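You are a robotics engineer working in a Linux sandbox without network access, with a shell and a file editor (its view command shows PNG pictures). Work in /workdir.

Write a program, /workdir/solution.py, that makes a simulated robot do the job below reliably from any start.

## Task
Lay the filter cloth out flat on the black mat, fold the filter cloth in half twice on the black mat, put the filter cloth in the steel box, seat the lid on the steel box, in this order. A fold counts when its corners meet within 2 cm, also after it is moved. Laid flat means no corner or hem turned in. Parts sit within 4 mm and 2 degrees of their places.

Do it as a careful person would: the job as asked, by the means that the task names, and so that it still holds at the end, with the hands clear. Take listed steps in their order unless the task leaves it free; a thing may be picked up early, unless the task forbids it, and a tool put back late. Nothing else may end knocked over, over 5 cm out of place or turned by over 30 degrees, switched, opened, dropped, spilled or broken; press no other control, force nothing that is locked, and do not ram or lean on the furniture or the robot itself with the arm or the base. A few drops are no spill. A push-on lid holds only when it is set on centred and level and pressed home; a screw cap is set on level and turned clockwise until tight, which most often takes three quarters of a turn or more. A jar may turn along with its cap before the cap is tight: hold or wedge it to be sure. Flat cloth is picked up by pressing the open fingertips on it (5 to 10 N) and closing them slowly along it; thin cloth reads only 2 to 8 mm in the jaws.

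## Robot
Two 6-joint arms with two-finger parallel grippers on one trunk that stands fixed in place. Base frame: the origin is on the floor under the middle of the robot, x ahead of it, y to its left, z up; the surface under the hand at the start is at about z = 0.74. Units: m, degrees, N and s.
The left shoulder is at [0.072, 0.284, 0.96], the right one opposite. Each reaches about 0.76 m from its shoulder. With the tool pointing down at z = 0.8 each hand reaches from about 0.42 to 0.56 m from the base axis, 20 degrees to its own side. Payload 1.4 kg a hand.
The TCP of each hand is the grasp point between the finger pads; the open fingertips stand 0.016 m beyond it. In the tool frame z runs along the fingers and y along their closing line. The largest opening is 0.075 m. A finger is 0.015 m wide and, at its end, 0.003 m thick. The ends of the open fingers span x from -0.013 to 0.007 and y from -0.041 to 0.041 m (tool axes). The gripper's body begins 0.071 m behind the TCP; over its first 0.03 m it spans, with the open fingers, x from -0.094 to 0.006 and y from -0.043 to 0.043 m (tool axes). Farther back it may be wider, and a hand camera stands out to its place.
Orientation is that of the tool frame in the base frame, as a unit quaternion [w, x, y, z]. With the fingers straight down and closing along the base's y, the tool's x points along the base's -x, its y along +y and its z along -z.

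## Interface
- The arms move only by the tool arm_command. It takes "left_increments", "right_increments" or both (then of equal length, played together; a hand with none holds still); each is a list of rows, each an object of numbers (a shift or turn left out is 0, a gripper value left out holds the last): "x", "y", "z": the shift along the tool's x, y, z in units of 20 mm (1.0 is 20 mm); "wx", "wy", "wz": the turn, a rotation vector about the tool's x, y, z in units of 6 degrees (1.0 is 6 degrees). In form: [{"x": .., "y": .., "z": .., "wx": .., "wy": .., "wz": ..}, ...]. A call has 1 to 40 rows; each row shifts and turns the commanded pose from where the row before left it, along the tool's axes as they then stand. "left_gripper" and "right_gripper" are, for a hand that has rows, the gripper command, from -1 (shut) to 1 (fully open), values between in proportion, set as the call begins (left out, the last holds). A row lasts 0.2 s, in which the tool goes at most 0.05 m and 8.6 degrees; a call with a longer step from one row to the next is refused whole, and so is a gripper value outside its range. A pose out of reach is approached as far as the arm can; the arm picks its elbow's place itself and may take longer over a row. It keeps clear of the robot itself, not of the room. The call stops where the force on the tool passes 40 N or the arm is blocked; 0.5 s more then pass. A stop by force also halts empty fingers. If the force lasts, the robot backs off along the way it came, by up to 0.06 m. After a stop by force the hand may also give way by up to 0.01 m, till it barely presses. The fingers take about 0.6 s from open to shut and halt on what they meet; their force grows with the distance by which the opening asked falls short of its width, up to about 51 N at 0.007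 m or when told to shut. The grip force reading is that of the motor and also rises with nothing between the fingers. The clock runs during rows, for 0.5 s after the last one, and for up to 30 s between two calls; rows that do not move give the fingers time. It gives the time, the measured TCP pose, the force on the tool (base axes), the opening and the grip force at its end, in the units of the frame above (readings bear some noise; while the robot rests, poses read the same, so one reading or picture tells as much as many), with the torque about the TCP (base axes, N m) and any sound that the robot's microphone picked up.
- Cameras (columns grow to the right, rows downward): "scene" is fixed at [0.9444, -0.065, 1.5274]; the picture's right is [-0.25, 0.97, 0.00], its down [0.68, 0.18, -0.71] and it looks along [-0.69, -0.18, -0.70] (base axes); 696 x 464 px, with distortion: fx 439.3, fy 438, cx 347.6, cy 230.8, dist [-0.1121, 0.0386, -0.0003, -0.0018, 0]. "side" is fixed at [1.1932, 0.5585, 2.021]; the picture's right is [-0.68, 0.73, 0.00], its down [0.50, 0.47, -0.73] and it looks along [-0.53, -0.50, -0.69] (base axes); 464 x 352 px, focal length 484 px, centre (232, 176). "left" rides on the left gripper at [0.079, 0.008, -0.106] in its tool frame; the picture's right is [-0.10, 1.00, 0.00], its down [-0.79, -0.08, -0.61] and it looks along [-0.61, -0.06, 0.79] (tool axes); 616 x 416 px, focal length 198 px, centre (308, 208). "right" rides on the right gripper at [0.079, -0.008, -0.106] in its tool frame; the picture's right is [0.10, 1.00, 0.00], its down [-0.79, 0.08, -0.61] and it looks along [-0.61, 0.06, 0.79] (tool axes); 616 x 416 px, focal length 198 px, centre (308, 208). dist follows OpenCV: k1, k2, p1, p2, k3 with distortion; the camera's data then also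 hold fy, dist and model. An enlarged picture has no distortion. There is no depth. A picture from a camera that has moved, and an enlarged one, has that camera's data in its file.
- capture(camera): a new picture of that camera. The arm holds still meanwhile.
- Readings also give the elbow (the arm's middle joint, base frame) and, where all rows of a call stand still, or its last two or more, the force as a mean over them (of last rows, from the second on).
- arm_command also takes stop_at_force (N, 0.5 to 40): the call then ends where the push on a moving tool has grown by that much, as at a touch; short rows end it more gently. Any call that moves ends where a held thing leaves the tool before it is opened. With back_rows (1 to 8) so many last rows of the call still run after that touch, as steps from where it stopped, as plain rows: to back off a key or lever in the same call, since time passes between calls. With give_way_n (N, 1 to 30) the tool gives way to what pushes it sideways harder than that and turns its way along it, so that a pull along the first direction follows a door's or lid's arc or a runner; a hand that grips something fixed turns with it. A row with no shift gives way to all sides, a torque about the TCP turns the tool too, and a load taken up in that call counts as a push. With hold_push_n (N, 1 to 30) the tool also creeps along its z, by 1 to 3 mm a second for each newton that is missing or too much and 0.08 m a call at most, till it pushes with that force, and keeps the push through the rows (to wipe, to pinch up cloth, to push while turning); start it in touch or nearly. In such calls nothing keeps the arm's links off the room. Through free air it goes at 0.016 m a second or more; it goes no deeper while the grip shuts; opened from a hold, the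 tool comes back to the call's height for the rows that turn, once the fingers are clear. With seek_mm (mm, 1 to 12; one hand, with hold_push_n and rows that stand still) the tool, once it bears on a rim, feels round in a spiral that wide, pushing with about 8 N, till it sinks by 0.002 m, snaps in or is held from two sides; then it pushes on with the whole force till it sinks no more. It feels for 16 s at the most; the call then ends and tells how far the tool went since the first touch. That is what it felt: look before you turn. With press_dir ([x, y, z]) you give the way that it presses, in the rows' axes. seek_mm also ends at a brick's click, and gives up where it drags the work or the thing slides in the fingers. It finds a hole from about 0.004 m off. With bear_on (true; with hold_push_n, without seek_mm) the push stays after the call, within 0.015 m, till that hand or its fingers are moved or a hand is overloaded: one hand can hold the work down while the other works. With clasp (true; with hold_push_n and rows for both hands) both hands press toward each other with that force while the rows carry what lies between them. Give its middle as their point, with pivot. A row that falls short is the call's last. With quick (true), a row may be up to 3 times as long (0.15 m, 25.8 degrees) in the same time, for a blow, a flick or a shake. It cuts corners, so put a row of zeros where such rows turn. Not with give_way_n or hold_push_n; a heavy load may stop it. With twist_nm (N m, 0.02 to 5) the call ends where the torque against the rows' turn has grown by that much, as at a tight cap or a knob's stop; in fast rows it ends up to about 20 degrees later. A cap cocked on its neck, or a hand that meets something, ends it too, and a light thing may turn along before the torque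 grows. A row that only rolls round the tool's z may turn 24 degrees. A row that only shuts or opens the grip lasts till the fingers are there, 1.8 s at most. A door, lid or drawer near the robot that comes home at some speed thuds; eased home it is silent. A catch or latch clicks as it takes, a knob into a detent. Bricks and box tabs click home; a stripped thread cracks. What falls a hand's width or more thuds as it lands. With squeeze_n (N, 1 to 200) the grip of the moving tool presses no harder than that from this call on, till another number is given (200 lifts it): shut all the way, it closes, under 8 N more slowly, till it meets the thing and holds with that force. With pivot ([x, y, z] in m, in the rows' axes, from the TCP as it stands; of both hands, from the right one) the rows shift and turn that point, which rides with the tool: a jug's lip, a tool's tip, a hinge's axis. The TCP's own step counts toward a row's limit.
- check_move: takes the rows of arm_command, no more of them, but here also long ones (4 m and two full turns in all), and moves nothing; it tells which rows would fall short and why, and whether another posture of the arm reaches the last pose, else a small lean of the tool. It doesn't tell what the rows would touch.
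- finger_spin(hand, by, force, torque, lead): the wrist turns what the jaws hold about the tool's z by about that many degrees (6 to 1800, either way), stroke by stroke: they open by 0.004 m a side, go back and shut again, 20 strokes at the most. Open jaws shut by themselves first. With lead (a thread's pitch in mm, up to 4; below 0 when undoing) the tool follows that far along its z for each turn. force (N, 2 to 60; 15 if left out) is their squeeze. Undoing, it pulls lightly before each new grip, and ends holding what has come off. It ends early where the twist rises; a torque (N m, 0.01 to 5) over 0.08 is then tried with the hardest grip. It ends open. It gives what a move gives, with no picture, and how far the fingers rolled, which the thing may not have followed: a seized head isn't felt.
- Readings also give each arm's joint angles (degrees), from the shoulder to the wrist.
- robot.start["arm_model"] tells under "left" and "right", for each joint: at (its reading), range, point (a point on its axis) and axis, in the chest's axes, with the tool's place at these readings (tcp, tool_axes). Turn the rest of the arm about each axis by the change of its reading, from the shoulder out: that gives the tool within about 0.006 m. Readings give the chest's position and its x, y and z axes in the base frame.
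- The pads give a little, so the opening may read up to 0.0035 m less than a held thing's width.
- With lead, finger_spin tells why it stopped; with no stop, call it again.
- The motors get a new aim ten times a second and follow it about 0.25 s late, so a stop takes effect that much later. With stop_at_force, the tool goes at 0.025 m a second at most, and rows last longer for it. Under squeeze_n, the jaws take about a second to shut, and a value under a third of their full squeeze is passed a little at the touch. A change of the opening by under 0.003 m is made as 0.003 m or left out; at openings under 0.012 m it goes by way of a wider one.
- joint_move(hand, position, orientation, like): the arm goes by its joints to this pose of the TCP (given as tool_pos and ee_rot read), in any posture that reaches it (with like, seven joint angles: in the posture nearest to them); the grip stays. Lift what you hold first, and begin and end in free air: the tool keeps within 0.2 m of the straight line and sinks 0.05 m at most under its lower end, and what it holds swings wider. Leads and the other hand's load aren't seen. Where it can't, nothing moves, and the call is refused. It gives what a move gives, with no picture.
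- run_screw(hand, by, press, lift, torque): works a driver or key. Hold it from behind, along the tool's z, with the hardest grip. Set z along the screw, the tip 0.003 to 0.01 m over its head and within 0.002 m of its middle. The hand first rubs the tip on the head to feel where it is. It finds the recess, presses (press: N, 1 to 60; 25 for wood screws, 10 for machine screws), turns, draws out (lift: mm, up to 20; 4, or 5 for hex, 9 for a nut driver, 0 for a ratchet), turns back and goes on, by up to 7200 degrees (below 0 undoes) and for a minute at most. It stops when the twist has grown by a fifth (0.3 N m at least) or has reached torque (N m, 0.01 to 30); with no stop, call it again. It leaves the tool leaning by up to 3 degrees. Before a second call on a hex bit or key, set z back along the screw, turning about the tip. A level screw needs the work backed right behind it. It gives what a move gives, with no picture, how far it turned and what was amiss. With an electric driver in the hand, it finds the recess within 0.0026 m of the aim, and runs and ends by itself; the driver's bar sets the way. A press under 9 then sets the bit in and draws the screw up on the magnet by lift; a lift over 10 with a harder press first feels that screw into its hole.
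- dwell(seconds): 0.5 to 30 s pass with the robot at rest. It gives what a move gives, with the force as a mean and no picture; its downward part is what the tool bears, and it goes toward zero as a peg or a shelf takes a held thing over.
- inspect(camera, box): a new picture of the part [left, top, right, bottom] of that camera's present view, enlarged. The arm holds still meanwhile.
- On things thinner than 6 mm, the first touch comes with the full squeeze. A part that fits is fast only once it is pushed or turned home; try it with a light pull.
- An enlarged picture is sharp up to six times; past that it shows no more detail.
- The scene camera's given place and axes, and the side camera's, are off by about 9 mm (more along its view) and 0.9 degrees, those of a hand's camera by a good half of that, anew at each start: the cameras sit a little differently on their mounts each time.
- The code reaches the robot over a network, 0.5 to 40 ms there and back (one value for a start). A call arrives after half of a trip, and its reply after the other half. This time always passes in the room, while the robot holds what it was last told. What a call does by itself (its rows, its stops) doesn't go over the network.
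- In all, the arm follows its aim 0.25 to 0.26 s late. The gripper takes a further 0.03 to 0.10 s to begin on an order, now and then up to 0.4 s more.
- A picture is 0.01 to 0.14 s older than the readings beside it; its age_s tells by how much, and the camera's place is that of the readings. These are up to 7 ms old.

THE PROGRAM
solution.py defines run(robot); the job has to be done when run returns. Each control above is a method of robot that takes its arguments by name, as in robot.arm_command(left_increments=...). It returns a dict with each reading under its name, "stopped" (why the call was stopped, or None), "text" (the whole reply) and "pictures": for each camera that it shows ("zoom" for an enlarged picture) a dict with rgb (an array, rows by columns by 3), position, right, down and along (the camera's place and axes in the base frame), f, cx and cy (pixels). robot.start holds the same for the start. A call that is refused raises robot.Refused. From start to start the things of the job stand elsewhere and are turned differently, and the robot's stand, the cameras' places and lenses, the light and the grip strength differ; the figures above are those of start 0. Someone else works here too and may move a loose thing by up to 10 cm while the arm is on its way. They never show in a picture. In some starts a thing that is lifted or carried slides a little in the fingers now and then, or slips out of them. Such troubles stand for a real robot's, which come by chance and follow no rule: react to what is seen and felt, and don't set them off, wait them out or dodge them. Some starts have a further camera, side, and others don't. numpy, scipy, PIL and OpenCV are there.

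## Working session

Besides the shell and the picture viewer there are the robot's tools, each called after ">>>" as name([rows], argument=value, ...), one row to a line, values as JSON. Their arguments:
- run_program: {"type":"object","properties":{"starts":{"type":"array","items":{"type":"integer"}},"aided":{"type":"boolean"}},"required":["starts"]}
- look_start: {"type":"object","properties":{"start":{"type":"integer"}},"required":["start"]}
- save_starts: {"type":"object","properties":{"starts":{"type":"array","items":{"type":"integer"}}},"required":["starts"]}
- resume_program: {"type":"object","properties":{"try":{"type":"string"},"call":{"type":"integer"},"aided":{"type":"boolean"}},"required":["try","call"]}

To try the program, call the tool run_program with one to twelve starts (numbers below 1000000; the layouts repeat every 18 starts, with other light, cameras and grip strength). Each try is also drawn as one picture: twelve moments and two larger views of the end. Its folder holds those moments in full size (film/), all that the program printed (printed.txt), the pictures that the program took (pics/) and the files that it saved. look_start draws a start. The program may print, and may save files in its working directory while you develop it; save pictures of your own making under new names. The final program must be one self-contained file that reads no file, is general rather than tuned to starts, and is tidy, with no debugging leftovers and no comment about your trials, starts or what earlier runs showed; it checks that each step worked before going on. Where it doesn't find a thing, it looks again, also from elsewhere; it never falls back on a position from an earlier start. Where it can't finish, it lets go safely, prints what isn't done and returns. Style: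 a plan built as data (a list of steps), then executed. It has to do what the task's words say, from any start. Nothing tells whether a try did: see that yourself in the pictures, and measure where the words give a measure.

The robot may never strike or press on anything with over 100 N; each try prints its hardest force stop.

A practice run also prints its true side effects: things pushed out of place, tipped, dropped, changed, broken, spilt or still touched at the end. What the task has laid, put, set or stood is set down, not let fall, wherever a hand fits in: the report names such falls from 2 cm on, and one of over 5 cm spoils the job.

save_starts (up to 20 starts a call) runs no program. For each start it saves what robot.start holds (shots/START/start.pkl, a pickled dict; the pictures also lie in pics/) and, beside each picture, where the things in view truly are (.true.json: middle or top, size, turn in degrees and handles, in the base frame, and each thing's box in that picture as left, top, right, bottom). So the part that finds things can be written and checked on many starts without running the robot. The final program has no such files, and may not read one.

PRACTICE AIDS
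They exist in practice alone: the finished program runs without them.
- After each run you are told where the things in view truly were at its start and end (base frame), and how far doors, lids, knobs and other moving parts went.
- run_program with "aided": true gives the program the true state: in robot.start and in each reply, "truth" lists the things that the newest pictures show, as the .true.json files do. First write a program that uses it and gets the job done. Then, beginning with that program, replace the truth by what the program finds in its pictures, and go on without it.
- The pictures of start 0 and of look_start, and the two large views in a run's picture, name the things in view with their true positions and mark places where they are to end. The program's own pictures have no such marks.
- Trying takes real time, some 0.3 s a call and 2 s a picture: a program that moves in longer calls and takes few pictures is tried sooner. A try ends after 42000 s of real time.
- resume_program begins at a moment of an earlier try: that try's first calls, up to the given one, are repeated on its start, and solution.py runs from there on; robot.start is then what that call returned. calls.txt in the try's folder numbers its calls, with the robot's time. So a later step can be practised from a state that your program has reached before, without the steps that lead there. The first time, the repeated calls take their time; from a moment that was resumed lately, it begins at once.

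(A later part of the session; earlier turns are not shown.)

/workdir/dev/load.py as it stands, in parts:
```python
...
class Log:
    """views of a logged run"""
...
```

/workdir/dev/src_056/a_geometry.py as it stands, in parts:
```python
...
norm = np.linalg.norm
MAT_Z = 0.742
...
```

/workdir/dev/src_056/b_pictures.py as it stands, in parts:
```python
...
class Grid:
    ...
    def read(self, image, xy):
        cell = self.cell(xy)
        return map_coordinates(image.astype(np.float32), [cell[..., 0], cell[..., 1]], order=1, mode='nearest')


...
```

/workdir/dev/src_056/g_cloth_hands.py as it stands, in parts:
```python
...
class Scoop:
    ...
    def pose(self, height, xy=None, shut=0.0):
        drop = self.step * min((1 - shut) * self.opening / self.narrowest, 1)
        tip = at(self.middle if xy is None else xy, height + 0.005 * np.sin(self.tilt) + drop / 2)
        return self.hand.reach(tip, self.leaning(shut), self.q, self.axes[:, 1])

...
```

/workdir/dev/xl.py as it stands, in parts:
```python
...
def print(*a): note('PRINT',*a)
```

```bash
cd /workdir && cat > dev/an180.py <<'EOF'
exec(open('/workdir/dev/load.py').read())
run=sys.argv[1]; L=Log(run)
for n in range(int(sys.argv[2]),int(sys.argv[3])):
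    e=L.by[n]; r=e['reply']
    if e['name']=='arm_command':
        rig=L.rig(n); h=rig.right
        print(n,f"t{r['time_s']:.1f}",'rows',len(e['args'].get('right_increments') or []),len(e['args'].get('left_increments') or []),{k:v for k,v in e['args'].items() if 'incr' not in k},'tip',((h.tip-[0,0,MAT_Z])*1e3).round(),'F',r['right_wrist_force'],'T',r['right_torque'],'w',r['right_grip_width'],'q',np.degrees(h.q).round(),r['stopped'],[l for l in r['text'].split('\n') if 'heard' in l])
        print('     axes',h.pose()[1].T.round(2).tolist())
    else: print(n,e['name'],e['args'])
EOF
python3 dev/an180.py 056_start244 186 207; python3 dev/sh2.py 3 600 056_start244:184-189,191,203-206; grep -n "def let_go" -A22 src/g_cloth_hands.py
```

```text
186 inspect {'camera': 'scene', 'box': [75, 111, 604, 464]}
187 inspect {'camera': 'side', 'box': [104, 68, 319, 230]}
188 inspect {'camera': 'scene', 'box': [232, 162, 524, 357]}
189 inspect {'camera': 'side', 'box': [81, 142, 312, 317]}
190 t259.5 rows 16 16 {'right_gripper': 1.0} tip [-23.  86.  90.] F [-8.0, -8.3, 0.6] T [-0.07, 0.04, 0.0] w 0.075 q [49. 64. 39. 63. -2. -4.] None []
     axes [[-0.67, -0.66, -0.35], [-0.7, 0.71, -0.01], [0.26, 0.23, -0.94]]
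191 capture {'camera': 'right'}
192 t261.6 rows 6 0 {} tip [-17.  93.  24.] F [0.5, 1.5, 2.7] T [-0.09, -0.01, -0.05] w 0.075 q [49. 67. 48. 49. -1. -4.] None []
     axes [[-0.65, -0.66, -0.37], [-0.71, 0.7, -0.01], [0.27, 0.26, -0.93]]
193 t262.7 rows 3 0 {} tip [-17.  94.  11.] F [-0.2, 0.7, 2.7] T [-0.08, -0.01, 0.04] w 0.075 q [48. 68. 49. 47. -1. -4.] None []
     axes [[-0.66, -0.65, -0.37], [-0.7, 0.71, 0.01], [0.26, 0.27, -0.93]]
194 t264.1 rows 4 0 {} tip [-18.  89.   1.] F [0.6, 2.2, 11.5] T [0.25, 0.21, -0.08] w 0.075 q [48. 68. 50. 46. -1. -4.] None []
     axes [[-0.66, -0.66, -0.36], [-0.7, 0.71, -0.0], [0.26, 0.25, -0.93]]
195 t265.0 rows 2 0 {} tip [-18.  90.   1.] F [1.4, 4.2, 8.4] T [0.09, 0.12, -0.15] w 0.075 q [48. 68. 50. 46. -1. -4.] None []
     axes [[-0.66, -0.66, -0.36], [-0.7, 0.71, 0.0], [0.26, 0.25, -0.93]]
196 t272.1 rows 16 0 {'right_gripper': -1.0, 'squeeze_n': 30} tip [-17.  91.   1.] F [-8.5, -7.8, 8.0] T [0.13, -0.03, -0.03] w 0.0031 q [48. 69. 49. 46. -1. -3.] None []
     axes [[-0.65, -0.66, -0.37], [-0.71, 0.7, -0.0], [0.26, 0.26, -0.93]]
197 t273.3 rows 3 0 {} tip [-21.  86.   5.] F [5.6, 6.4, -2.6] T [0.07, -0.01, 0.11] w 0.0031 q [48. 68. 50. 47. -1. -4.] None []
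     axes [[-0.67, -0.66, -0.35], [-0.7, 0.71, -0.0], [0.25, 0.24, -0.94]]
198 t282.7 rows 40 0 {} tip [ -91. -329.   49.] F [5.1, 2.4, -1.2] T [-0.02, 0.0, -0.02] w 0.0029 q [ -10.   16.  130.   37.    4. -100.] None []
     axes [[0.32, 0.94, 0.06], [0.94, -0.33, 0.03], [0.05, 0.05, -1.0]]
199 t285.2 rows 9 0 {} tip [-131. -397.   20.] F [4.2, -1.5, 4.0] T [0.07, 0.09, 0.12] w 0.0029 q [  -8.   15.  140.   29.  -21. -111.] None []
     axes [[0.48, 0.81, -0.33], [0.88, -0.46, 0.15], [-0.03, -0.36, -0.93]]
200 t286.3 rows 2 0 {'right_gripper': -0.4666666666666667} tip [-149. -401.   15.] F [2.0, -0.2, 4.9] T [-0.03, 0.01, 0.06] w 0.0196 q [  -8.   15.  141.   31.  -22. -112.] None []
     axes [[0.46, 0.8, -0.38], [0.88, -0.46, 0.11], [-0.08, -0.39, -0.92]]
201 t288.2 rows 6 0 {} tip [-147. -385.   79.] F [0.0, -0.3, -2.8] T [-0.09, -0.06, -0.03] w 0.0198 q [  -6.    4.  135.   48.  -21. -111.] None ['heard: thud']
     axes [[0.42, 0.84, -0.35], [0.9, -0.42, 0.09], [-0.07, -0.36, -0.93]]
202 t293.1 rows 21 21 {} tip [-153. -316.  325.] F [0.9, -1.6, -3.2] T [-0.01, -0.07, -0.05] w 0.0198 q [  3. -18.  98.  80.   1.  -0.] None []
     axes [[-0.89, -0.06, -0.45], [-0.07, 1.0, 0.0], [0.44, 0.03, -0.9]]
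203 capture {'camera': 'left'}
204 capture {'camera': 'right'}
205 inspect {'camera': 'scene', 'box': [75, 111, 604, 464]}
206 inspect {'camera': 'side', 'box': [104, 68, 319, 230]}
323:def let_go(rig, hands, opening=0.018):
324-    """Open the fingers a little and draw them back off the cloth."""
325-    rig.grip(dict.fromkeys(hands, opening), rows=2)
326-    routes = {}
327-    for hand in hands:
328-        tip, axes = hand.pose()
329-        routes[hand] = [hand.reach(tip - back * axes[:, 2] + up * UP, axes, hand.q)
330-                        for back, up in ((0.024, 0.006), (0.04, 0.03))]
331-    rig.line(routes, speed=0.12)
332-
333-
334-def pinch_anywhere(rig, outline):
335-    """Pinch the cloth up where it is deepest and a hand gets at it; that hand, or None."""
336-    depth = cv2.distanceTransform(np.uint8(outline.mask), cv2.DIST_L2, 3)[::12, ::12]
337-    cells = np.argwhere(depth > 8)
338-    for xy in TABLE_GRID.place(12 * cells[np.argsort(-depth[tuple(cells.T)])])[:80]:
339-        hand = min(rig.hands, key=lambda hand: norm(xy - hand.foot[:2]))
340-        low, high = (upright(hand, at(xy, height), hand.outward(xy)) for height in (0.002, 0.12))
341-        clear = all(thing.gaps(hand.fingers(low, 0.04)).min() > 0.006 for thing in rig.obstacles.values())
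342-        if clear and not rig.obstacles['lid'].outside(xy) < 0 and norm(hand.pose(low)[0] - at(xy)) < 0.006:
343-            rig.travel({hand: high, rig.other(hand): park_pose(rig.other(hand))}, openings={hand: 0.04})
344-            rig.line({hand: [upright(hand, at(xy, 0.03))]}, speed=0.12)
345-            rig.line({hand: [low]}, speed=0.03, loads={hand: hand.bearing(-PRESS_FORCE * UP, low)})
```

View /workdir/dev/t.png

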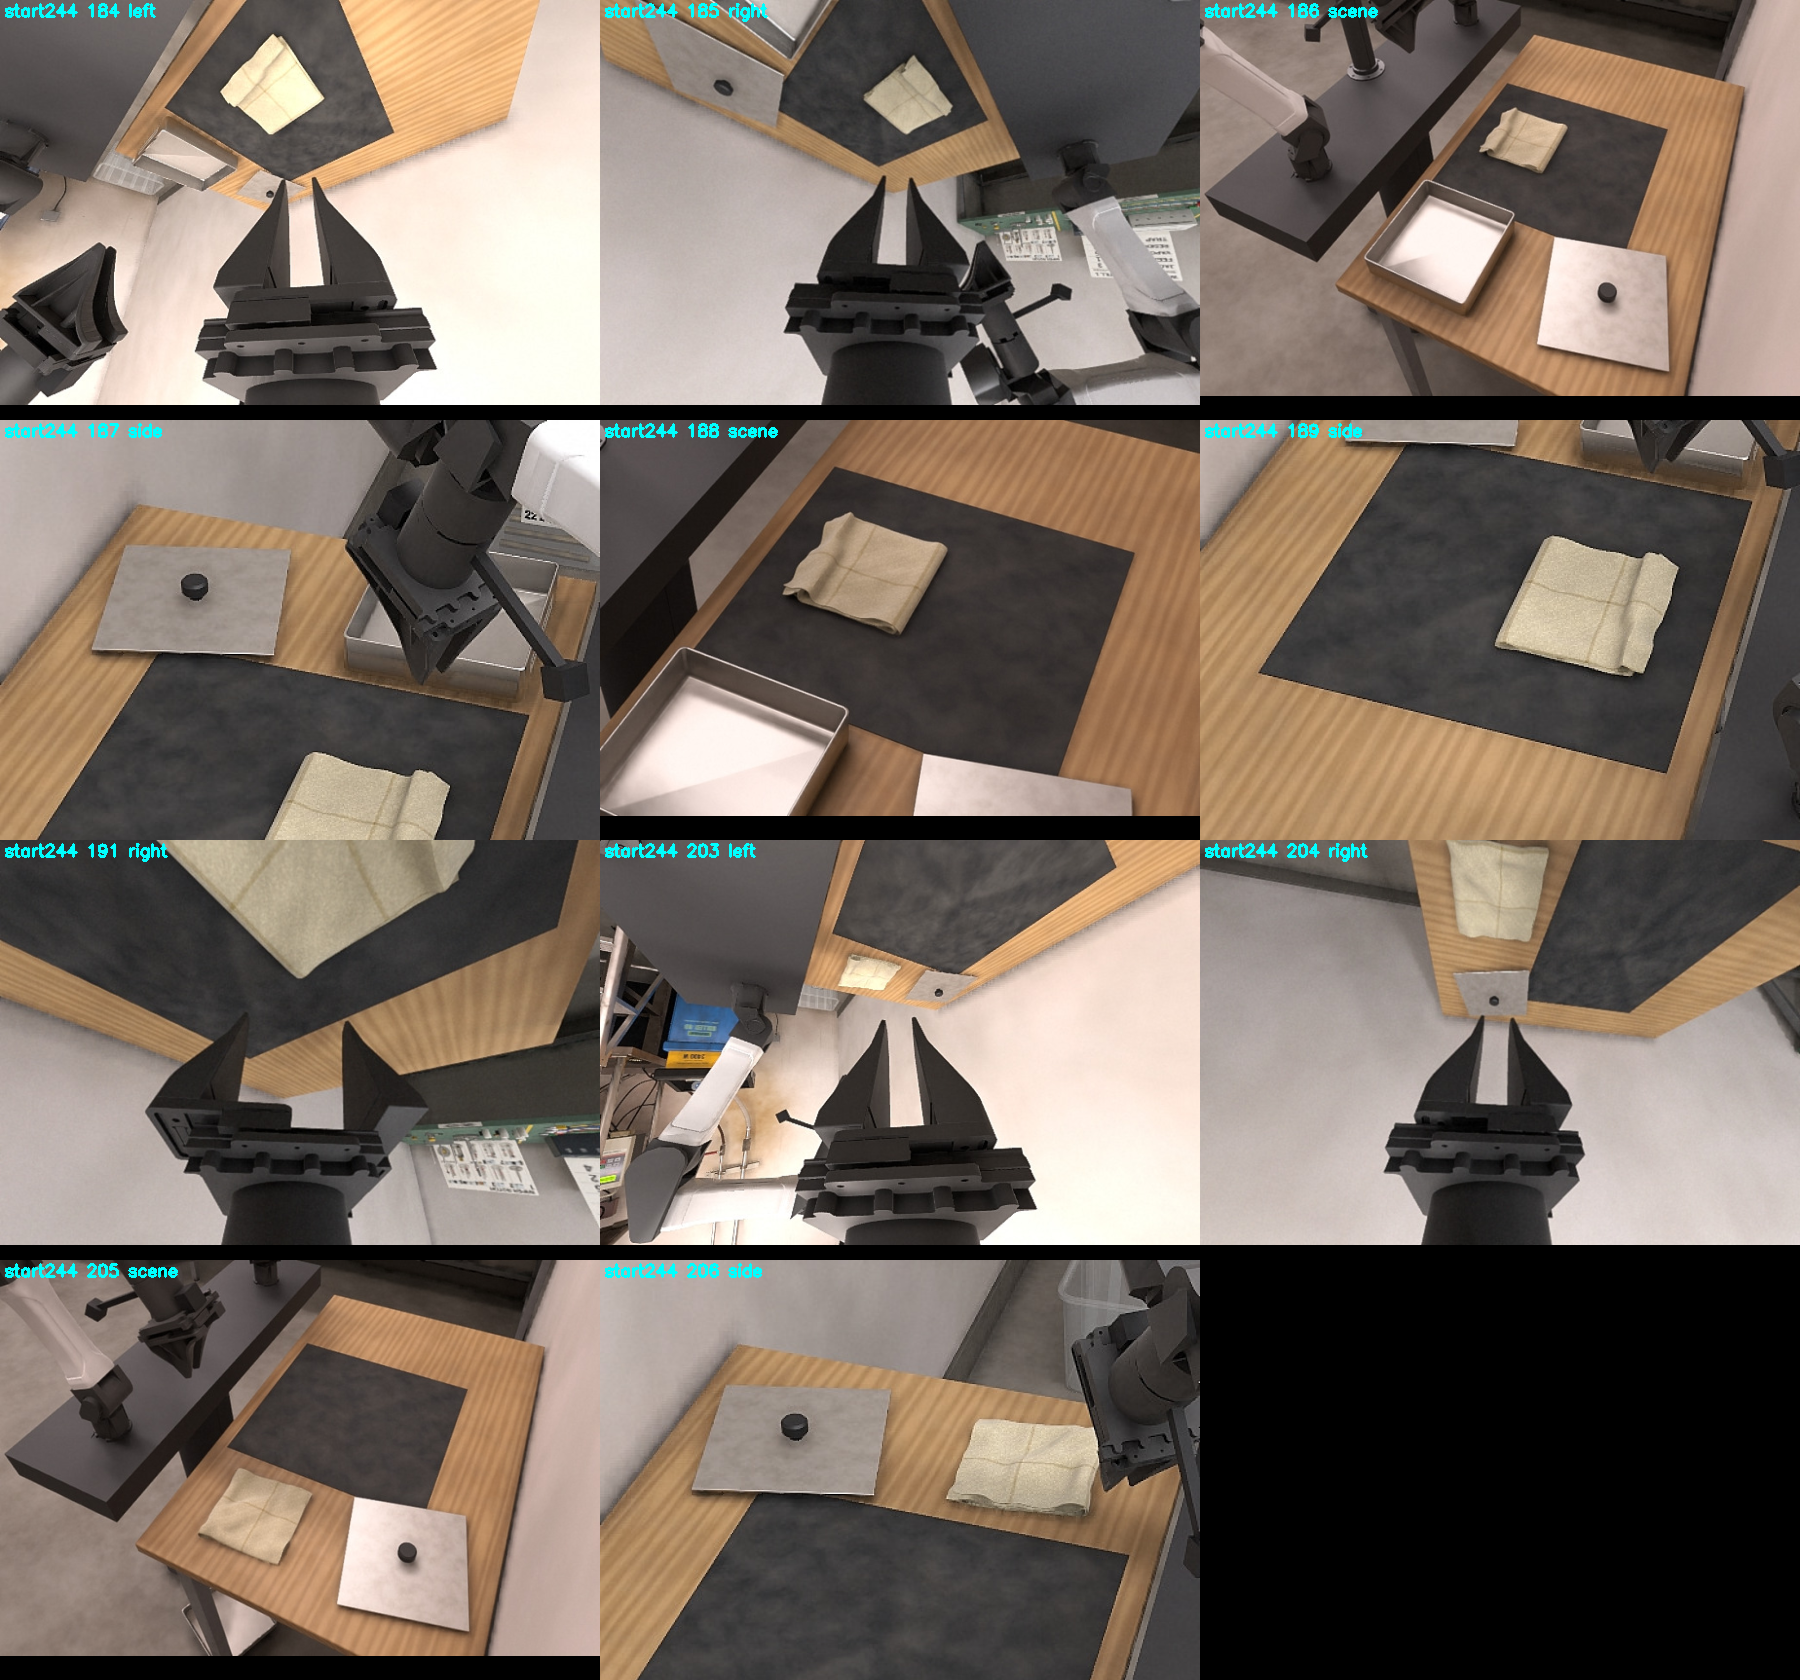

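```bash
cd /workdir && cat > dev/an181.py <<'EOF'
exec(open('/workdir/dev/load.py').read())
import re
for run in sys.argv[1:]:
    L=Log(run); T=open(f'/workdir/runs/{run}/notes.txt').read().split('\n')
    S=[l for l in T if '  stop [' in l]
    if not S: continue
    n0=int(S[-1].split()[0][1:]); print(run,len([l for l in S if l.startswith(f'[{n0} ')]),S[-1])
    for n in range(n0+1,n0+6):
        e=L.by[n]; r=e['reply']
        if e['name']!='arm_command' or e['args'].get('left_increments'): break
        h=L.rig(n).right; rows=len(e['args'].get('right_increments') or [])
        print('   ',n,f"dt{r['time_s']-L.by[n-1]['reply']['time_s']:.1f} ({rows*.2+.5:.1f})",'tip',((h.tip-[0,0,MAT_Z])*1e3).round(),'F',r['right_wrist_force'],'w',r['right_grip_width'],'q',np.degrees(h.q).round(),'aim',np.degrees(e['aims'][1]).round(),[l[:150] for l in r['text'].split('\n') if not l.startswith(('left_', 'right_', 'chest', 'time_s', 'truth', 'stops so far'))])
EOF
python3 dev/an181.py 056_start24{0,1,2,3,4,5,6,7} 056_start23{6,7}
```

```text
056_start240 15 [312 391s]   stop [-172, -397, 14] facing -135 roll -111 tilt 24 short 0
    313 dt9.1 (8.5) tip [ -56. -296.   61.] F [5.6, 0.6, -0.4] w 0.003 q [ -1.  17. 123.  39.  -1. -99.] aim [49. 65. 49. 40. -3. -6.] ["right joints allow a turn about the tool's z of: [10.0, -230.0]"]
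    314 dt3.2 (3.1) tip [-171. -397.   15.] F [-3.9, -1.8, 0.6] w 0.003 q [ -10.   12.  144.   31.  -22. -110.] aim [ -1.  15. 123.  37.  -1. -99.] ["right joints allow a turn about the tool's z of: [0.0, -240.0]"]
    315 dt0.9 (0.9) tip [-171. -398.   15.] F [-4.2, -1.4, 0.7] w 0.02 q [ -10.   12.  144.   31.  -23. -111.] aim [ -10.   13.  144.   32.  -23. -112.] ["right joints allow a turn about the tool's z of: [0.0, -240.0]"]
    316 dt1.9 (1.7) tip [-163. -384.   79.] F [0.1, -1.2, -4.1] w 0.02 q [  -8.    1.  137.   50.  -20. -111.] aim [ -10.   13.  144.   32.  -23. -112.] ["right joints allow a turn about the tool's z of: [0.0, -240.0]"]
056_start241 15 [325 389s]   stop [-174, -398, 13] facing -136 roll -107 tilt 24 short 0
    326 dt9.3 (8.5) tip [ -66. -307.   57.] F [4.8, 1.0, -1.3] w 0.0032 q [ -3.  17. 124.  39.   0. -99.] aim [50. 67. 45. 49.  1.  0.] ["right joints allow a turn about the tool's z of: [10.0, -230.0]"]
    327 dt2.9 (2.9) tip [-181. -396.    9.] F [-1.3, -2.0, 2.0] w 0.0032 q [  -9.   12.  147.   29.  -22. -106.] aim [ -4.  16. 125.  38.  -1. -98.] ["right joints allow a turn about the tool's z of: [10.0, -240.0]"]
    328 dt1.2 (0.9) tip [-180. -397.    9.] F [0.4, -1.7, 2.3] w 0.0202 q [  -9.   12.  147.   29.  -23. -107.] aim [  -8.   13.  147.   30.  -24. -108.] ["right joints allow a turn about the tool's z of: [10.0, -240.0]"]
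    329 dt1.8 (1.7) tip [-174. -382.   73.] F [-0.4, -1.4, -3.7] w 0.0202 q [  -5.    1.  139.   50.  -22. -111.] aim [  -8.   13.  147.   30.  -24. -108.] ["right joints allow a turn about the tool's z of: [0.0, -240.0]"]
056_start242 15 [370 465s]   stop [-175, -398, 12] facing -136 roll -102 tilt 24 short 0
    371 dt9.6 (8.5) tip [ -80. -326.   52.] F [5.1, 0.9, -0.9] w 0.0029 q [ -6.  26. 112.  45.   0. -97.] aim [49. 64. 49. 44.  0. -2.] ["right joints allow a turn about the tool's z of: [20.0, -220.0]"]
    372 dt2.7 (2.7) tip [-183. -396.   12.] F [0.3, -1.2, 2.2] w 0.0029 q [  -7.   21.  133.   36.  -22. -101.] aim [ -6.  25. 113.  43.  -0. -97.] ["right joints allow a turn about the tool's z of: [10.0, -230.0]"]
    373 dt1.1 (0.9) tip [-182. -397.   12.] F [2.0, -0.1, 3.2] w 0.0197 q [  -7.   21.  133.   36.  -23. -102.] aim [  -6.   22.  134.   36.  -24. -103.] ["right joints allow a turn about the tool's z of: [10.0, -230.0]"]
    374 dt1.8 (1.7) tip [-175. -382.   78.] F [-0.7, -1.3, -2.8] w 0.0197 q [  -3.   12.  126.   53.  -22. -105.] aim [  -6.   22.  134.   36.  -24. -103.] ["right joints allow a turn about the tool's z of: [10.0, -240.0]"]
056_start243 14 [359 436s]   stop [-173, -398, 13] facing -136 roll -105 tilt 23 short 0
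    360 dt9.0 (8.5) tip [-117. -352.   38.] F [5.3, -0.2, -2.5] w 0.0034 q [-10.  29. 112.  40.   1. -98.] aim [46. 64. 51. 41.  2.  2.] ["right joints allow a turn about the tool's z of: [20.0, -220.0]"]
    361 dt2.2 (2.1) tip [-179. -396.   13.] F [0.8, -0.3, 1.5] w 0.0034 q [  -7.   26.  124.   37.  -21. -105.] aim [-10.  27. 112.  39.  -0. -97.] ["right joints allow a turn about the tool's z of: [10.0, -230.0]"]
    362 dt1.1 (0.9) tip [-179. -398.   13.] F [1.0, -0.1, 2.3] w 0.0201 q [  -7.   26.  124.   37.  -21. -105.] aim [  -6.   28.  124.   38.  -22. -106.] ["right joints allow a turn about the tool's z of: [10.0, -230.0]"]
    363 dt1.8 (1.7) tip [-174. -384.   79.] F [1.1, -1.9, -3.0] w 0.0201 q [  -4.   18.  117.   53.  -20. -108.] aim [  -6.   28.  124.   38.  -22. -106.] ["right joints allow a turn about the tool's z of: [0.0, -240.0]"]
056_start244 14 [197 273s]   stop [-173, -397, 13] facing -136 roll -111 tilt 23 short 0
    198 dt9.4 (8.5) tip [ -91. -329.   49.] F [5.1, 2.4, -1.2] w 0.0029 q [ -10.   16.  130.   37.    4. -100.] aim [48. 65. 51. 48. -2. -5.] ["right joints allow a turn about the tool's z of: [10.0, -230.0]"]
    199 dt2.5 (2.3) tip [-131. -397.   20.] F [4.2, -1.5, 4.0] w 0.0029 q [  -8.   15.  140.   29.  -21. -111.] aim [-10.  15. 131.  38.   2. -99.] ["right joints allow a turn about the tool's z of: [0.0, -240.0]"]
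    200 dt1.1 (0.9) tip [-149. -401.   15.] F [2.0, -0.2, 4.9] w 0.0196 q [  -8.   15.  141.   31.  -22. -112.] aim [  -8.   16.  143.   36.  -22. -112.] ["right joints allow a turn about the tool's z of: [0.0, -240.0]"]
    201 dt1.9 (1.7) tip [-147. -385.   79.] F [0.0, -0.3, -2.8] w 0.0198 q [  -6.    4.  135.   48.  -21. -111.] aim [  -8.   16.  143.   36.  -22. -112.] ["right joints allow a turn about the tool's z of: [0.0, -240.0]", 'heard: thud']
056_start245 10 [286 375s]   stop [-175, -398, 12] facing -135 roll -111 tilt 31 short 0
    287 dt7.3 (7.1) tip [-172. -398.   12.] F [-4.0, -0.4, 1.9] w 0.0027 q [ -19.   16.  141.   29.  -29. -110.] aim [ 26.  46.  83.  44.   0. -71.] ["right joints allow a turn about the tool's z of: [0.0, -240.0]"]
    288 dt1.2 (0.9) tip [-173. -398.   13.] F [-3.6, -1.0, 0.9] w 0.0197 q [ -18.   16.  141.   29.  -30. -110.] aim [ -18.   17.  140.   30.  -31. -112.] ["right joints allow a turn about the tool's z of: [0.0, -240.0]"]
    289 dt1.9 (1.7) tip [-161. -384.   77.] F [-0.3, -1.2, -3.4] w 0.0197 q [ -15.    5.  134.   48.  -27. -112.] aim [ -18.   17.  140.   30.  -31. -112.] ["right joints allow a turn about the tool's z of: [0.0, -240.0]"]
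056_start246 9 [207 276s]   stop [-171, -396, 14] facing -134 roll -111 tilt 21 short 0
    208 dt6.9 (6.7) tip [-172. -393.   11.] F [-0.8, -0.4, 3.0] w 0.0022 q [ -20.   20.  134.   30.  -18. -111.] aim [ 22.  51.  75.  53.   4. -66.] ["right joints allow a turn about the tool's z of: [0.0, -240.0]"]
    209 dt1.1 (0.9) tip [-173. -394.   11.] F [-0.4, -0.7, 2.5] w 0.0202 q [ -20.   20.  134.   30.  -18. -111.] aim [ -20.   21.  134.   30.  -19. -112.] ["right joints allow a turn about the tool's z of: [0.0, -240.0]"]
    210 dt1.8 (1.7) tip [-167. -381.   78.] F [-0.8, 0.4, -2.4] w 0.0202 q [ -18.   10.  127.   47.  -17. -111.] aim [ -20.   21.  134.   30.  -19. -112.] ["right joints allow a turn about the tool's z of: [0.0, -240.0]"]
056_start247 15 [413 487s]   stop [-174, -395, 13] facing -136 roll -107 tilt 22 short 0
    414 dt9.3 (8.5) tip [ -64. -307.   57.] F [5.8, -0.2, -1.6] w 0.003 q [-12.  26. 110.  44.   2. -98.] aim [46. 64. 51. 49.  2. -1.] ["right joints allow a turn about the tool's z of: [10.0, -220.0]"]
    415 dt3.0 (2.9) tip [-179. -392.   12.] F [-0.3, -0.5, 2.3] w 0.003 q [ -19.   20.  134.   32.  -20. -107.] aim [-12.  24. 112.  42.   1. -98.] ["right joints allow a turn about the tool's z of: [0.0, -240.0]"]
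    416 dt1.1 (0.9) tip [-180. -393.   11.] F [1.0, -0.7, 3.1] w 0.0198 q [ -19.   20.  134.   32.  -20. -107.] aim [ -19.   21.  134.   32.  -21. -108.] ["right joints allow a turn about the tool's z of: [0.0, -240.0]"]
    417 dt1.7 (1.7) tip [-170. -379.   77.] F [-0.4, -1.5, -4.0] w 0.02 q [ -16.   11.  126.   50.  -19. -111.] aim [ -19.   21.  134.   32.  -21. -108.] ["right joints allow a turn about the tool's z of: [0.0, -240.0]"]
056_start236 11 [258 338s]   stop [-172, -395, 14] facing -135 roll -111 tilt 20 short 0
    259 dt8.1 (7.7) tip [-174. -392.   11.] F [1.5, -0.2, 2.1] w 0.0024 q [ -24.   31.  116.   38.  -20. -111.] aim [ 23.  55.  67.  58.   1. -67.] ["right joints allow a turn about the tool's z of: [0.0, -240.0]"]
    260 dt1.1 (0.9) tip [-174. -393.   11.] F [-2.2, -0.8, 2.1] w 0.0205 q [ -24.   31.  116.   38.  -20. -111.] aim [ -24.   32.  116.   37.  -21. -112.] ["right joints allow a turn about the tool's z of: [0.0, -240.0]"]
    261 dt1.8 (1.7) tip [-168. -379.   77.] F [-0.3, -1.0, -2.2] w 0.0205 q [ -22.   23.  110.   52.  -19. -111.] aim [ -24.   32.  116.   37.  -21. -112.] ["right joints allow a turn about the tool's z of: [0.0, -240.0]"]
056_start237 11 [236 305s]   stop [-175, -399, 12] facing -135 roll -107 tilt 25 short 0
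    237 dt8.0 (7.7) tip [-174. -396.   10.] F [-0.1, -1.4, 2.6] w 0.0021 q [ -23.   32.  115.   38.  -24. -107.] aim [ 23.  53.  70.  55.   2. -64.] ["right joints allow a turn about the tool's z of: [0.0, -230.0]"]
    238 dt1.1 (0.9) tip [-175. -397.   10.] F [0.1, 0.2, 2.3] w 0.02 q [ -23.   32.  115.   38.  -24. -108.] aim [ -23.   33.  116.   37.  -25. -108.] ["right joints allow a turn about the tool's z of: [0.0, -230.0]"]
    239 dt1.8 (1.7) tip [-166. -382.   75.] F [0.8, -0.2, -2.8] w 0.02 q [ -20.   24.  109.   53.  -24. -111.] aim [ -23.   33.  116.   37.  -25. -108.] ["right joints allow a turn about the tool's z of: [0.0, -240.0]"]
```

```bash
cd /workdir && cat src/d_motion.py
```

```text
# ---------------------------------------------------------------- motion

JOINT_SIGNS = {'left': np.array([-1, 1, 1, 1, 1, 1]), 'right': np.array([1, 1, 1, 1, -1, -1])}
JOINT_STIFFNESS = np.array([80., 80, 80, 10, 10, 10])
JOINT_EASE = np.array([1, 1, 1, 0.5, 0.3, 0.3])
OPEN = 0.075
ROW_TIME = 0.2
GRIPPER_BALLS = np.array([[-0.044, 0, -0.12, 0.04], [-0.066, 0, -0.085, 0.045], [-0.022, 0, -0.085, 0.045],
                          [0.04, 0, -0.105, 0.014], [0.085, 0, -0.112, 0.021], [-0.02, 0, -0.045, 0.032],
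                          [-0.008, 0, -0.015, 0.02], [-0.003, 0, 0.005, 0.012]])
PLATE = np.array([[-0.09, -0.432, 0.795], [0.161, 0.432, 0.858]])
PLATE_MARGINS = np.array([0.017, 0.015, 0.017, 0.017, 0.034, 0.035, 0.015, 0.016, 0.038, 0.038, 0.048])
ARM_GAP = 0.02
ELBOW_SPARE = rad(37)


def grip_axes(facing, tilt=0.0, tilt_heading=None):
    """Tool axes with the camera looking along facing, and the fingers tilted toward tilt_heading."""
    toward = facing if tilt_heading is None else tilt_heading
    return turn(-tilt * np.r_[left_of(direction(toward)), 0]) @ about_z(facing) @ FINGERS_DOWN


def gap_between(balls, others):
    return (norm(balls[:, None, :3] - others[:, :3], axis=2) - balls[:, 3:] - others[:, 3]).min()


def tip_jacobian(q):
    def tip(angles):
        tcp, axes = chain(angles)[3:]
        return tcp + axes @ TCP_TO_TIP
    return np.array([(tip(q + 1e-4 * e) - tip(q)) / 1e-4 for e in np.eye(6)]).T


class Hand:
    """One arm, addressed by the true pose of the point between its fingertips."""

    def __init__(self, name, survey, start, obstacles):
        self.name, self.survey, self.obstacles = name, survey, obstacles
        self.read(start)
        self.aim = self.q.copy()
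        self.goal = self.q.copy()
        self.load, self.support, self.burden = np.zeros(6), np.zeros(6), 0.0
        self.opening, self.astray = OPEN, False

    def read(self, reply):
        angles = np.array(reply[self.name + '_joint angles'])[[0, 1, 3, 4, 5, 6]]
        self.q = rad(angles - [0, 0, 0, 0, 90, 0]) * JOINT_SIGNS[self.name]
        self.width = reply[self.name + '_grip_width']
        self.force = self.survey.stand()[1] @ reply[self.name + '_wrist_force']

    @property
    def foot(self):
        return self.survey.foot_pose(self.name)[0]

    def pose(self, q=None):
        tcp, axes = self.survey.tool_pose(self.name, self.q if q is None else q)
        return tcp + axes @ TCP_TO_TIP, axes

    @property
    def tip(self):
        return self.pose()[0]

    def joints(self, tip, axes):
        return self.survey.joints_for(self.name, tip - axes @ TCP_TO_TIP, axes)

    def crowding(self, q):
        """How far each part of the hand intrudes on the room kept round the robot, the table and the things on it."""
        balls = self.balls(q)[-11:]
        shift, swing = self.survey.stand()
        centres = (balls[:, :3] - shift) @ swing
        gaps = [norm(centres - np.clip(centres, *PLATE), axis=1) - balls[:, 3] - PLATE_MARGINS,
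                norm(balls[3:, :2] - self.foot[:2], axis=1) - balls[3:, 3] - 0.07,
                balls[:-3, 2] - balls[:-3, 3] - MAT_Z - 0.015]
        gaps += [thing.gaps(balls[:-2]) - 0.013 for thing in self.obstacles.values()]
        return np.maximum(-np.concatenate(gaps), 0)

    def can_take(self, q, intrusion=0.0):
        return joint_room(q) > rad(2) and self.crowding(q).max() <= intrusion

    def reach(self, tip, axes, guess=None, hinge=None):
        """Joint angles that put the fingertips there, the axes turned as little as need be, and that about the hinge."""
        def misfit(q):
            place, actual = self.pose(q)
            error = turn_vector(actual @ axes.T)
            error = error if hinge is None else error - 0.7 * (error @ hinge) * hinge
            return np.r_[(place - tip) / 0.0005, error / rad(10), self.crowding(q) / 0.001]

        low, high = JOINT_LOW + rad(2), JOINT_HIGH - rad(2)
        low[2] = np.interp(tip[2] - MAT_Z, [0.035, 0.08], [low[2], ELBOW_SPARE + rad(2)])
        q = self.joints(tip, axes)
        guess = q if guess is None else guess
        if self.can_take(q) and q[2] > low[2] and abs(q[5] - guess[5]) < np.pi:
            return q
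        return least_squares(misfit, np.clip(guess, low + 0.01, high - 0.01), bounds=(low, high), ftol=1e-3,
                             max_nfev=60).x

    def shifted(self, q, tip):
        """Joint angles near these that bring the fingertips to this place nearby."""
        for _ in range(3):
            slopes = self.survey.foot_pose(self.name)[1] @ tip_jacobian(q) * JOINT_EASE
            step = slopes.T @ np.linalg.solve(slopes @ slopes.T + 1e-4 * np.eye(3), tip - self.pose(q)[0])
            q = np.clip(q + JOINT_EASE * step, JOINT_LOW - rad(2), JOINT_HIGH + rad(2))
        return q

    def outward(self, xy):
        return heading(np.asarray(xy)[:2] - self.foot[:2])

    def balls(self, q=None):
        """Balls (x, y, z, radius) that cover the arm; the last eight are the hand."""
        q = (self.q if q is None else q) + self.survey.x[self.survey.part[self.name]][:6]
        elbow, joint, wrist, tcp, axes = chain(q)
        motor = wrist + 0.055 * np.cross(about_z(q[0])[:, 1], unit(joint - wrist))
        centres = np.vstack([np.linspace(0 * elbow, elbow, 6), np.linspace(elbow, joint, 6), wrist, motor,
                             tcp + GRIPPER_BALLS[:, :3] @ axes.T])
        foot, lean = self.survey.foot_pose(self.name)
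        return np.c_[foot + centres @ lean.T, np.r_[np.full(14, 0.042), GRIPPER_BALLS[:, 3]]]

    def fingers(self, q, opening):
        """Balls that cover the fingers at this opening."""
        tip, axes = self.pose(q)
        return np.array([np.r_[tip + axes @ [x, side * (opening / 2 + y), z], radius] for side in (1, -1)
                         for x, y, z, radius in ((0, 0, -0.006, 0.008), (-0.004, 0.002, -0.024, 0.012),
                                                 (-0.01, 0.004, -0.045, 0.018))])

    def bearing(self, force, q=None):
        """The joint offsets with which the fingertips exert this force."""
        return tip_jacobian(self.q if q is None else q).T @ (self.survey.stand()[1].T @ force) / JOINT_STIFFNESS

    def aims_along(self, path, load):
        """Joint aims that make the sticking joints follow the path, bear the hand's burden and end with this load."""
        usual = stiction(self.q)
        lead = np.clip(self.aim - self.q - self.load - self.support, -1.8 * usual, 1.8 * usual)
        ways = first_ways = np.sign(lead)
        surplus = np.maximum(np.abs(lead) - usual, -rad(0.15)) * (np.abs(lead) > 0.6 * usual) * (not self.load.any())
        driven, last, aims = np.zeros(6, bool), self.q, []
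        for k, q in enumerate(path):
            moves, presses = np.abs(q - last) > rad(0.1), np.abs(load) > 0.5 * usual
            ways = np.where(presses, np.sign(load), np.where(moves, np.sign(q - last), ways))
            driven, last = driven | moves | presses, np.where(moves, q, last)
            kept = (ways == first_ways) * (np.abs(q - self.q) < rad(15)) * ~presses
            lead = lead + driven * np.clip(ways * (stiction(q) + kept * surplus) - lead, -rad(1.6), rad(1.6))
            share = min((k + 1) / max(len(path) - 1, 1), 1)
            self.support = self.bearing(self.burden * UP, q) if self.burden else np.zeros(6)
            aims.append(q + lead + self.support + self.load + share * (load - self.load))
        return aims


def row_between(before, after):
    """The row that leads from one set of joint angles to another."""
    (tcp, axes), (next_tcp, next_axes) = chain(before)[3:], chain(after)[3:]
    numbers = np.r_[axes.T @ (next_tcp - tcp) / 0.02, turn_vector(axes.T @ next_axes) / rad(6)]
    return dict(zip(('x', 'y', 'z', 'wx', 'wy', 'wz'), numbers.tolist()))


def row_length(before, after):
    """That row's share of the longest step allowed."""
    numbers = list(row_between(before, after).values())
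    return max(norm(numbers[:3]) * 0.02 / 0.049, norm(numbers[3:]) * 6 / 8.4)


def short_steps(before, after):
    """The way between two sets of joint angles for each hand, cut into steps that a row can make."""
    parts = int(np.ceil(max(row_length(a, b) for a, b in zip(before, after))))
    if parts <= 1:
        return [after]
    stops = np.linspace(before, after, parts + 1)
    return [step for a, b in zip(stops, stops[1:]) for step in short_steps(a, b)]


def paced(path):
    """The path (steps by hands by joints), slowed where it is fast and eased in and out."""
    briskest = np.interp(path[1:, :, 2:3], rad([40, 70]), rad([6, 13]))  # a stretched arm shakes
    lengths = np.maximum([max(map(row_length, before, after)) for before, after in zip(path, path[1:])],
                         (np.abs(np.diff(path, axis=0)) / briskest).max((1, 2)))
    gone = np.cumsum(lengths) - lengths / 2
    allowed = np.minimum(np.sqrt(0.04 + np.minimum(0.5 * gone, 0.22 * (lengths.sum() - gone))), 0.86)
    times = np.r_[0, np.cumsum(np.maximum(lengths / allowed, 1))]
    return interp1d(times, path, axis=0)(np.linspace(0, times[-1], int(np.ceil(times[-1] - 0.01)) + 1))


class Rig:
    """Both arms and all cameras."""

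    def __init__(self, robot, survey):
        self.robot, self.survey, self.obstacles, self.time = robot, survey, {}, 0.0
        self.left, self.right = self.hands = [Hand(name, survey, robot.start, self.obstacles) for name in HANDS]

    def other(self, hand):
        return self.right if hand is self.left else self.left

    def hidden(self, view):
        """Where the robot may stand between the camera and the table."""
        mask = np.uint8(~view.clear_of_gripper())
        shift, swing = self.survey.stand()
        plate = np.array([[x, y, z] for x in np.linspace(*PLATE[:, 0], 3) for y in np.linspace(*PLATE[:, 1], 9)
                          for z in PLATE[:, 2]]) @ swing.T + shift
        plate = plate[(plate - view.place) @ view.axes[:, 2] > 0.05]
        if len(plate):
            cv2.fillConvexPoly(mask, cv2.convexHull(np.int32(view.project(plate))), 1)
        for hand in self.hands:
            for ball in hand.balls()[:0 if hand.name == view.camera else None]:
                depth = (ball[:3] - view.place) @ view.axes[:, 2]
                if depth > 0.1:
                    radius = (ball[3] + 0.022) * view.focal[0] * norm(ball[:3] - view.place) / depth ** 2
                    cv2.circle(mask, tuple(int(n) for n in view.project(ball[:3])), int(radius), 1, -1)
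        return mask > 0

    def read(self, reply):
        for hand in self.hands:
            hand.read(reply)
        self.time = reply['time_s']
        return reply

    def anchor(self, hand):
        """Make the pose where the hand is its commanded pose, which is unknown after a row fell short."""
        q = hand.q.copy()
        tcp, axes = chain(q)[3:]
        angles = np.degrees(q * JOINT_SIGNS[hand.name]) + [0, 0, 0, 0, 90, 0]
        with suppress(self.robot.Refused):
            self.read(self.robot.joint_move(hand=hand.name, position=(self.survey.foot[hand.name] + tcp).tolist(),
                                            orientation=np.roll(Rotation.from_matrix(axes).as_quat(), 1).tolist(),
                                            like=np.insert(angles, 2, 0).tolist()))
            hand.aim, hand.astray = q, False
        note('anchor', hand.name, not hand.astray)

    def command(self, steps, **arguments):
        """One call that leads the hands' aims through these steps; its reply, and the number of rows that ran."""
        for hand, aims in steps.items():
            arguments[hand.name + '_increments'] = [row_between(a, b) for a, b in zip([hand.aim] + aims, aims)]
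        reply = self.read(self.robot.arm_command(**arguments))
        short = dict(re.findall(r'(\w+) hand out of reach.*?row (\d+)', reply['text'])) if len(steps) == 2 else {}
        count = min([len(aims)] + [int(row) for row in short.values()])
        for hand, aims in steps.items():
            hand.aim, hand.astray = aims[count - 1], hand.astray or hand.name in short
            if reply['stopped']:
                hand.aim, hand.goal, hand.astray = hand.q.copy(), hand.q.copy(), False
                hand.load, hand.support = np.zeros(6), np.zeros(6)
            adrift = hand.opening > 0 and np.abs(hand.aim - hand.q - hand.load).max() > rad(4)
            if (hand.astray or adrift) and hand.tip[2] > MAT_Z + 0.025:
                self.anchor(hand)
        return reply, count

    def set_jaws(self, openings):
        for hand, opening in openings.items():
            hand.opening = opening
        return {hand.name + '_gripper': float(2 * opening / OPEN - 1) for hand, opening in openings.items()}

    def play(self, paths, openings=None, loads=None, **options):
        """Run joint paths of equal length; False if the robot stopped short of their end."""
        hands, aims = list(paths), []
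        path = paced(np.stack([[hand.q] + list(paths[hand]) for hand in hands], 1))
        for k, hand in enumerate(hands):
            load = (loads or {}).get(hand, np.zeros(6))
            aims.append(hand.aims_along(list(path[1:, k]) + [path[-1, k]], load))
            hand.goal, hand.load = path[-1, k], load
        steps = [np.array([hand.aim for hand in hands])]
        for step in np.stack(aims, 1):
            steps += short_steps(steps[-1], step)
        steps, jaws, setbacks = steps[1:], self.set_jaws(openings or {}), 0
        while steps:
            chunk = (short_steps(np.array([hand.aim for hand in hands]), steps[0]) + steps[1:])
            reply, count = self.command({hand: [step[k] for step in chunk[:40]] for k, hand in enumerate(hands)},
                                        **jaws, **options)
            setbacks += count < len(chunk[:40])
            stuck_at_rest = re.search(rf'row {count} .*blocked;', reply['stopped'] or '')
            if reply['stopped'] and not stuck_at_rest or 'meet the other arm' in reply['text'] or setbacks > 3:
                return False
            steps, jaws = chunk[count:], {}
        return True

    def skirt(self, before, after, depth=3):
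        """The step from one set of joint angles to the next, with more stops where it would cut close by something."""
        middle = {hand: (before[hand] + q) / 2 for hand, q in after.items()}
        cutting = [hand for hand, q in middle.items() if hand.crowding(q).max() > 0.007]
        if not cutting or not depth:
            return [after]
        for hand in cutting:
            place = (hand.pose(before[hand])[0] + hand.pose(after[hand])[0]) / 2
            middle[hand] = hand.reach(place, hand.pose(middle[hand])[1], middle[hand])
        if any(hand.crowding(middle[hand]).max() > 0.007 for hand in cutting):
            return [after]
        return self.skirt(before, middle, depth - 1) + self.skirt(middle, after, depth - 1)

    def trace(self, routes, speed, rows=1, arcs=False):
        """Joint paths that lead the fingertips in step through lists of joint angles, straight or round the shoulder."""
        steps = [{hand: hand.q for hand in routes}]
        stops = {hand: [(hand.pose(q)[0], q) for q in [hand.q] + route] for hand, route in routes.items()}
        for k in range(len(next(iter(routes.values())))):
            legs = {hand: stop[k] + stop[k + 1] for hand, stop in stops.items()}
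            count = max(max(norm(end - tip) / (speed * ROW_TIME), np.abs(end_q - q).max() / rad(12))
                        for tip, q, end, end_q in legs.values())
            for share in np.linspace(0, 1, max(int(np.ceil(count)), rows) + 1)[1:]:
                step = {}
                for hand, (tip, q, end, end_q) in legs.items():
                    place = tip + share * (end - tip)
                    if arcs:
                        radii = norm(np.array([tip, end])[:, :2] - hand.foot[:2], axis=1)
                        place[:2] = hand.foot[:2] + np.interp(share, [0, 1], radii) * direction(hand.outward(place))
                    step[hand] = hand.shifted(q + share * (end_q - q), place)
                    if share < 1 and hand.crowding(step[hand]).max() > 0.003:
                        step[hand] = hand.reach(place, hand.pose(step[hand])[1], step[hand])
                steps += self.skirt(steps[-1], step)
        return {hand: [step[hand] for step in steps[1:]] for hand in routes}

    def line(self, routes, speed=0.2, rows=1, **extras):
        return self.play(self.trace(routes, speed, rows), **extras)

    def swing(self, goals, **extras):
        """Go to these joint angles by the shortest way."""
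        count = int(max(np.abs(q - hand.q).max() / rad(12) for hand, q in goals.items())) + 2
        return self.play({hand: np.linspace(hand.q, q, count)[1:] for hand, q in goals.items()}, **extras)

    def travel(self, goals, **extras):
        """Go through free air to these joint angles, one hand waiting for the other where they would meet."""
        paths = self.trace({hand: [q] for hand, q in goals.items()}, 0.25, arcs=True)
        count = len(next(iter(paths.values())))
        balls = [[hand.balls(q) for q in [hand.q] + paths.get(hand, [hand.q] * count)] for hand in self.hands]

        def steps(wait):
            return np.clip(np.arange(count + abs(wait) + 1)[:, None] - np.maximum([wait, -wait], 0), 0, count)

        def gap(wait):
            return min(gap_between(balls[0][i], balls[1][j]) for i, j in steps(wait))

        wait = max((0, -count // 2, count // 2, -count, count), key=lambda wait: min(gap(wait), ARM_GAP))
        went = self.play({hand: [([hand.q] + paths[hand])[k] for k in ks[1:]]
                          for hand, ks in zip(self.hands, steps(wait).T) if hand in goals}, **extras)
        return went or all(norm(hand.tip - hand.pose(q)[0]) < 0.035 for hand, q in goals.items())

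    def settle(self, hands, within=0.003, tries=2):
        """Nudge the joints until the fingertips rest where they were last sent."""
        for _ in range(tries):
            astray = [hand for hand in hands if norm(hand.tip - hand.pose(hand.goal)[0]) > within]
            if astray:
                self.play({hand: [hand.goal] for hand in astray})

    def grip(self, openings, rows=2, **options):
        """Set the fingers' openings while the arms keep their aim."""
        self.command({hand: [hand.aim] * rows for hand in openings}, **self.set_jaws(openings), **options)

    def rest(self, seconds):
        self.read(self.robot.dwell(seconds=seconds))

    def look(self, camera):
        """A new picture; that of a hand camera is fitted to the mat."""
        for pause in (0, 1.0):
            if pause:
                self.rest(pause)
            view = self.survey.view(camera, self.robot.capture(camera=camera)['pictures'][camera])
            view.registered = camera not in HANDS or self.survey.register(view)
            if view.registered:
                break
        view.hidden = self.hidden(view)
        return view

    def glance(self, hand):
        """A new picture of a hand's camera, placed by the arm's readings alone."""
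        return self.survey.view(hand.name, self.robot.capture(camera=hand.name)['pictures'][hand.name])

    def zoom(self, view, points, margin=0.0):
        """An enlarged picture, from where the view was taken, of the part round these points."""
        spots = np.array([point + margin * np.array([x, y, 0]) for point in points for x in (-1, 1) for y in (-1, 1)])
        pixels, size = view.project(spots), np.array(view.rgb.shape[1::-1])
        span = size * np.clip((np.ptp(pixels, axis=0) / size).max(), 1 / 6, 1)
        corner = np.clip((pixels.min(0) + pixels.max(0) - span) / 2, 0, size - span)
        box = [int(n) for n in np.r_[corner, corner + span]]
        close = self.survey.view(view.camera, self.robot.inspect(camera=view.camera, box=box)['pictures']['zoom'])
        close.place, close.axes = view.place, view.axes
        close.hidden = self.hidden(close)
        return close

    def fixed_views(self, points, margin=0.0):
        """Enlarged pictures of these points from the cameras that stand in the room."""
        return [self.zoom(self.survey.view(*start), points, margin) for start in self.survey.fixed.items()]

    def close_views(self, hands, points, margin):
        """Enlarged pictures of these points from the cameras in the room and those of these hands."""
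        return self.fixed_views(points, margin) + [self.zoom(self.look(hand.name), points, margin) for hand in hands]
```

```bash
cd /workdir && cat > dev/an182.py <<'EOF'
import pickle,glob,numpy as np,sys,os,re
from multiprocessing import Pool
def one(d):
    try: D=pickle.load(open(d+'/log.pkl','rb'))
    except Exception as e: return []
    out=[]; last={}
    notes=open(d+'/notes.txt').read().split('\n') if os.path.exists(d+'/notes.txt') else []
    steps=[(int(l.split()[0][1:]),l) for l in notes if '####' in l and l.startswith('[')]
    for t in D['start'].get('truth') or []:
        if t['name'] in('steel box','steel lid'): last[t['name']]=(0,np.array(t['centre']),t['yaw'])
    tow=False
    for e in D['log']:
        for t in e['reply'].get('truth') or []:
            if t['name'] in('steel box','steel lid'):
                c=np.array(t['centre'])
                if t['name'] in last:
                    n0,c0,y0=last[t['name']]; st=next((l for n,l in steps[::-1] if n<=n0),'')
                    if np.linalg.norm(c-c0)>.012 and (t['name']=='steel box' or not re.search('lid|room',st)): out.append(f"{d[14:]} {t['name']} calls {n0}-{e['n']} d {((c-c0)*1e3).round()} yaw {t['yaw']-y0:.0f} {st[:60]}")
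                last[t['name']]=(e['n'],c,t['yaw'])
    return out+[f'TOWS {sum("in the box" in l for n,l in steps)}'] if last else []
if __name__=='__main__':
    ds=sorted(d for d in glob.glob('/workdir/runs/0[2-5]*') if os.path.exists(d+'/log.pkl'))
    tows=0
    with Pool(4) as p:
        for r in p.imap(one,ds):
            for l in r:
                if l.startswith('TOWS'): tows+=int(l.split()[1])
                else: print(l)
    print(len(ds),'runs',tows,'tows')
EOF
nproc; time python3 dev/an182.py
```

```text
2
037_start95 steel box calls 81-82 d [37. 10.  0.] yaw -2 [78 96s] #### spread the cloth out 3
040_start161 steel box calls 79-80 d [14. 10.  0.] yaw -2 [76 92s] #### spread the cloth out 3
050_start189 steel box calls 260-261 d [14. 11.  0.] yaw -2 [258 296s] #### spread the cloth out 4
050_start189 steel box calls 263-264 d [-20.   0.   0.] yaw 3 [258 296s] #### spread the cloth out 4
050_start196 steel box calls 279-280 d [19.  3.  0.] yaw -2 [277 305s] #### spread the cloth out 4
055_start224 steel box calls 485-486 d [12. -5.  0.] yaw 0 [451 494s] #### seat the lid on the box 1
055_start226 steel box calls 287-288 d [-53. -17.   0.] yaw 7 [274 303s] #### put the cloth in the box 1
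055_start226 steel box calls 313-314 d [-23.  -5.   0.] yaw -4 [301 346s] #### seat the lid on the box 1
247 runs 130 tows
real	0m5.504s
user	0m6.113s
sys	0m2.909s
```

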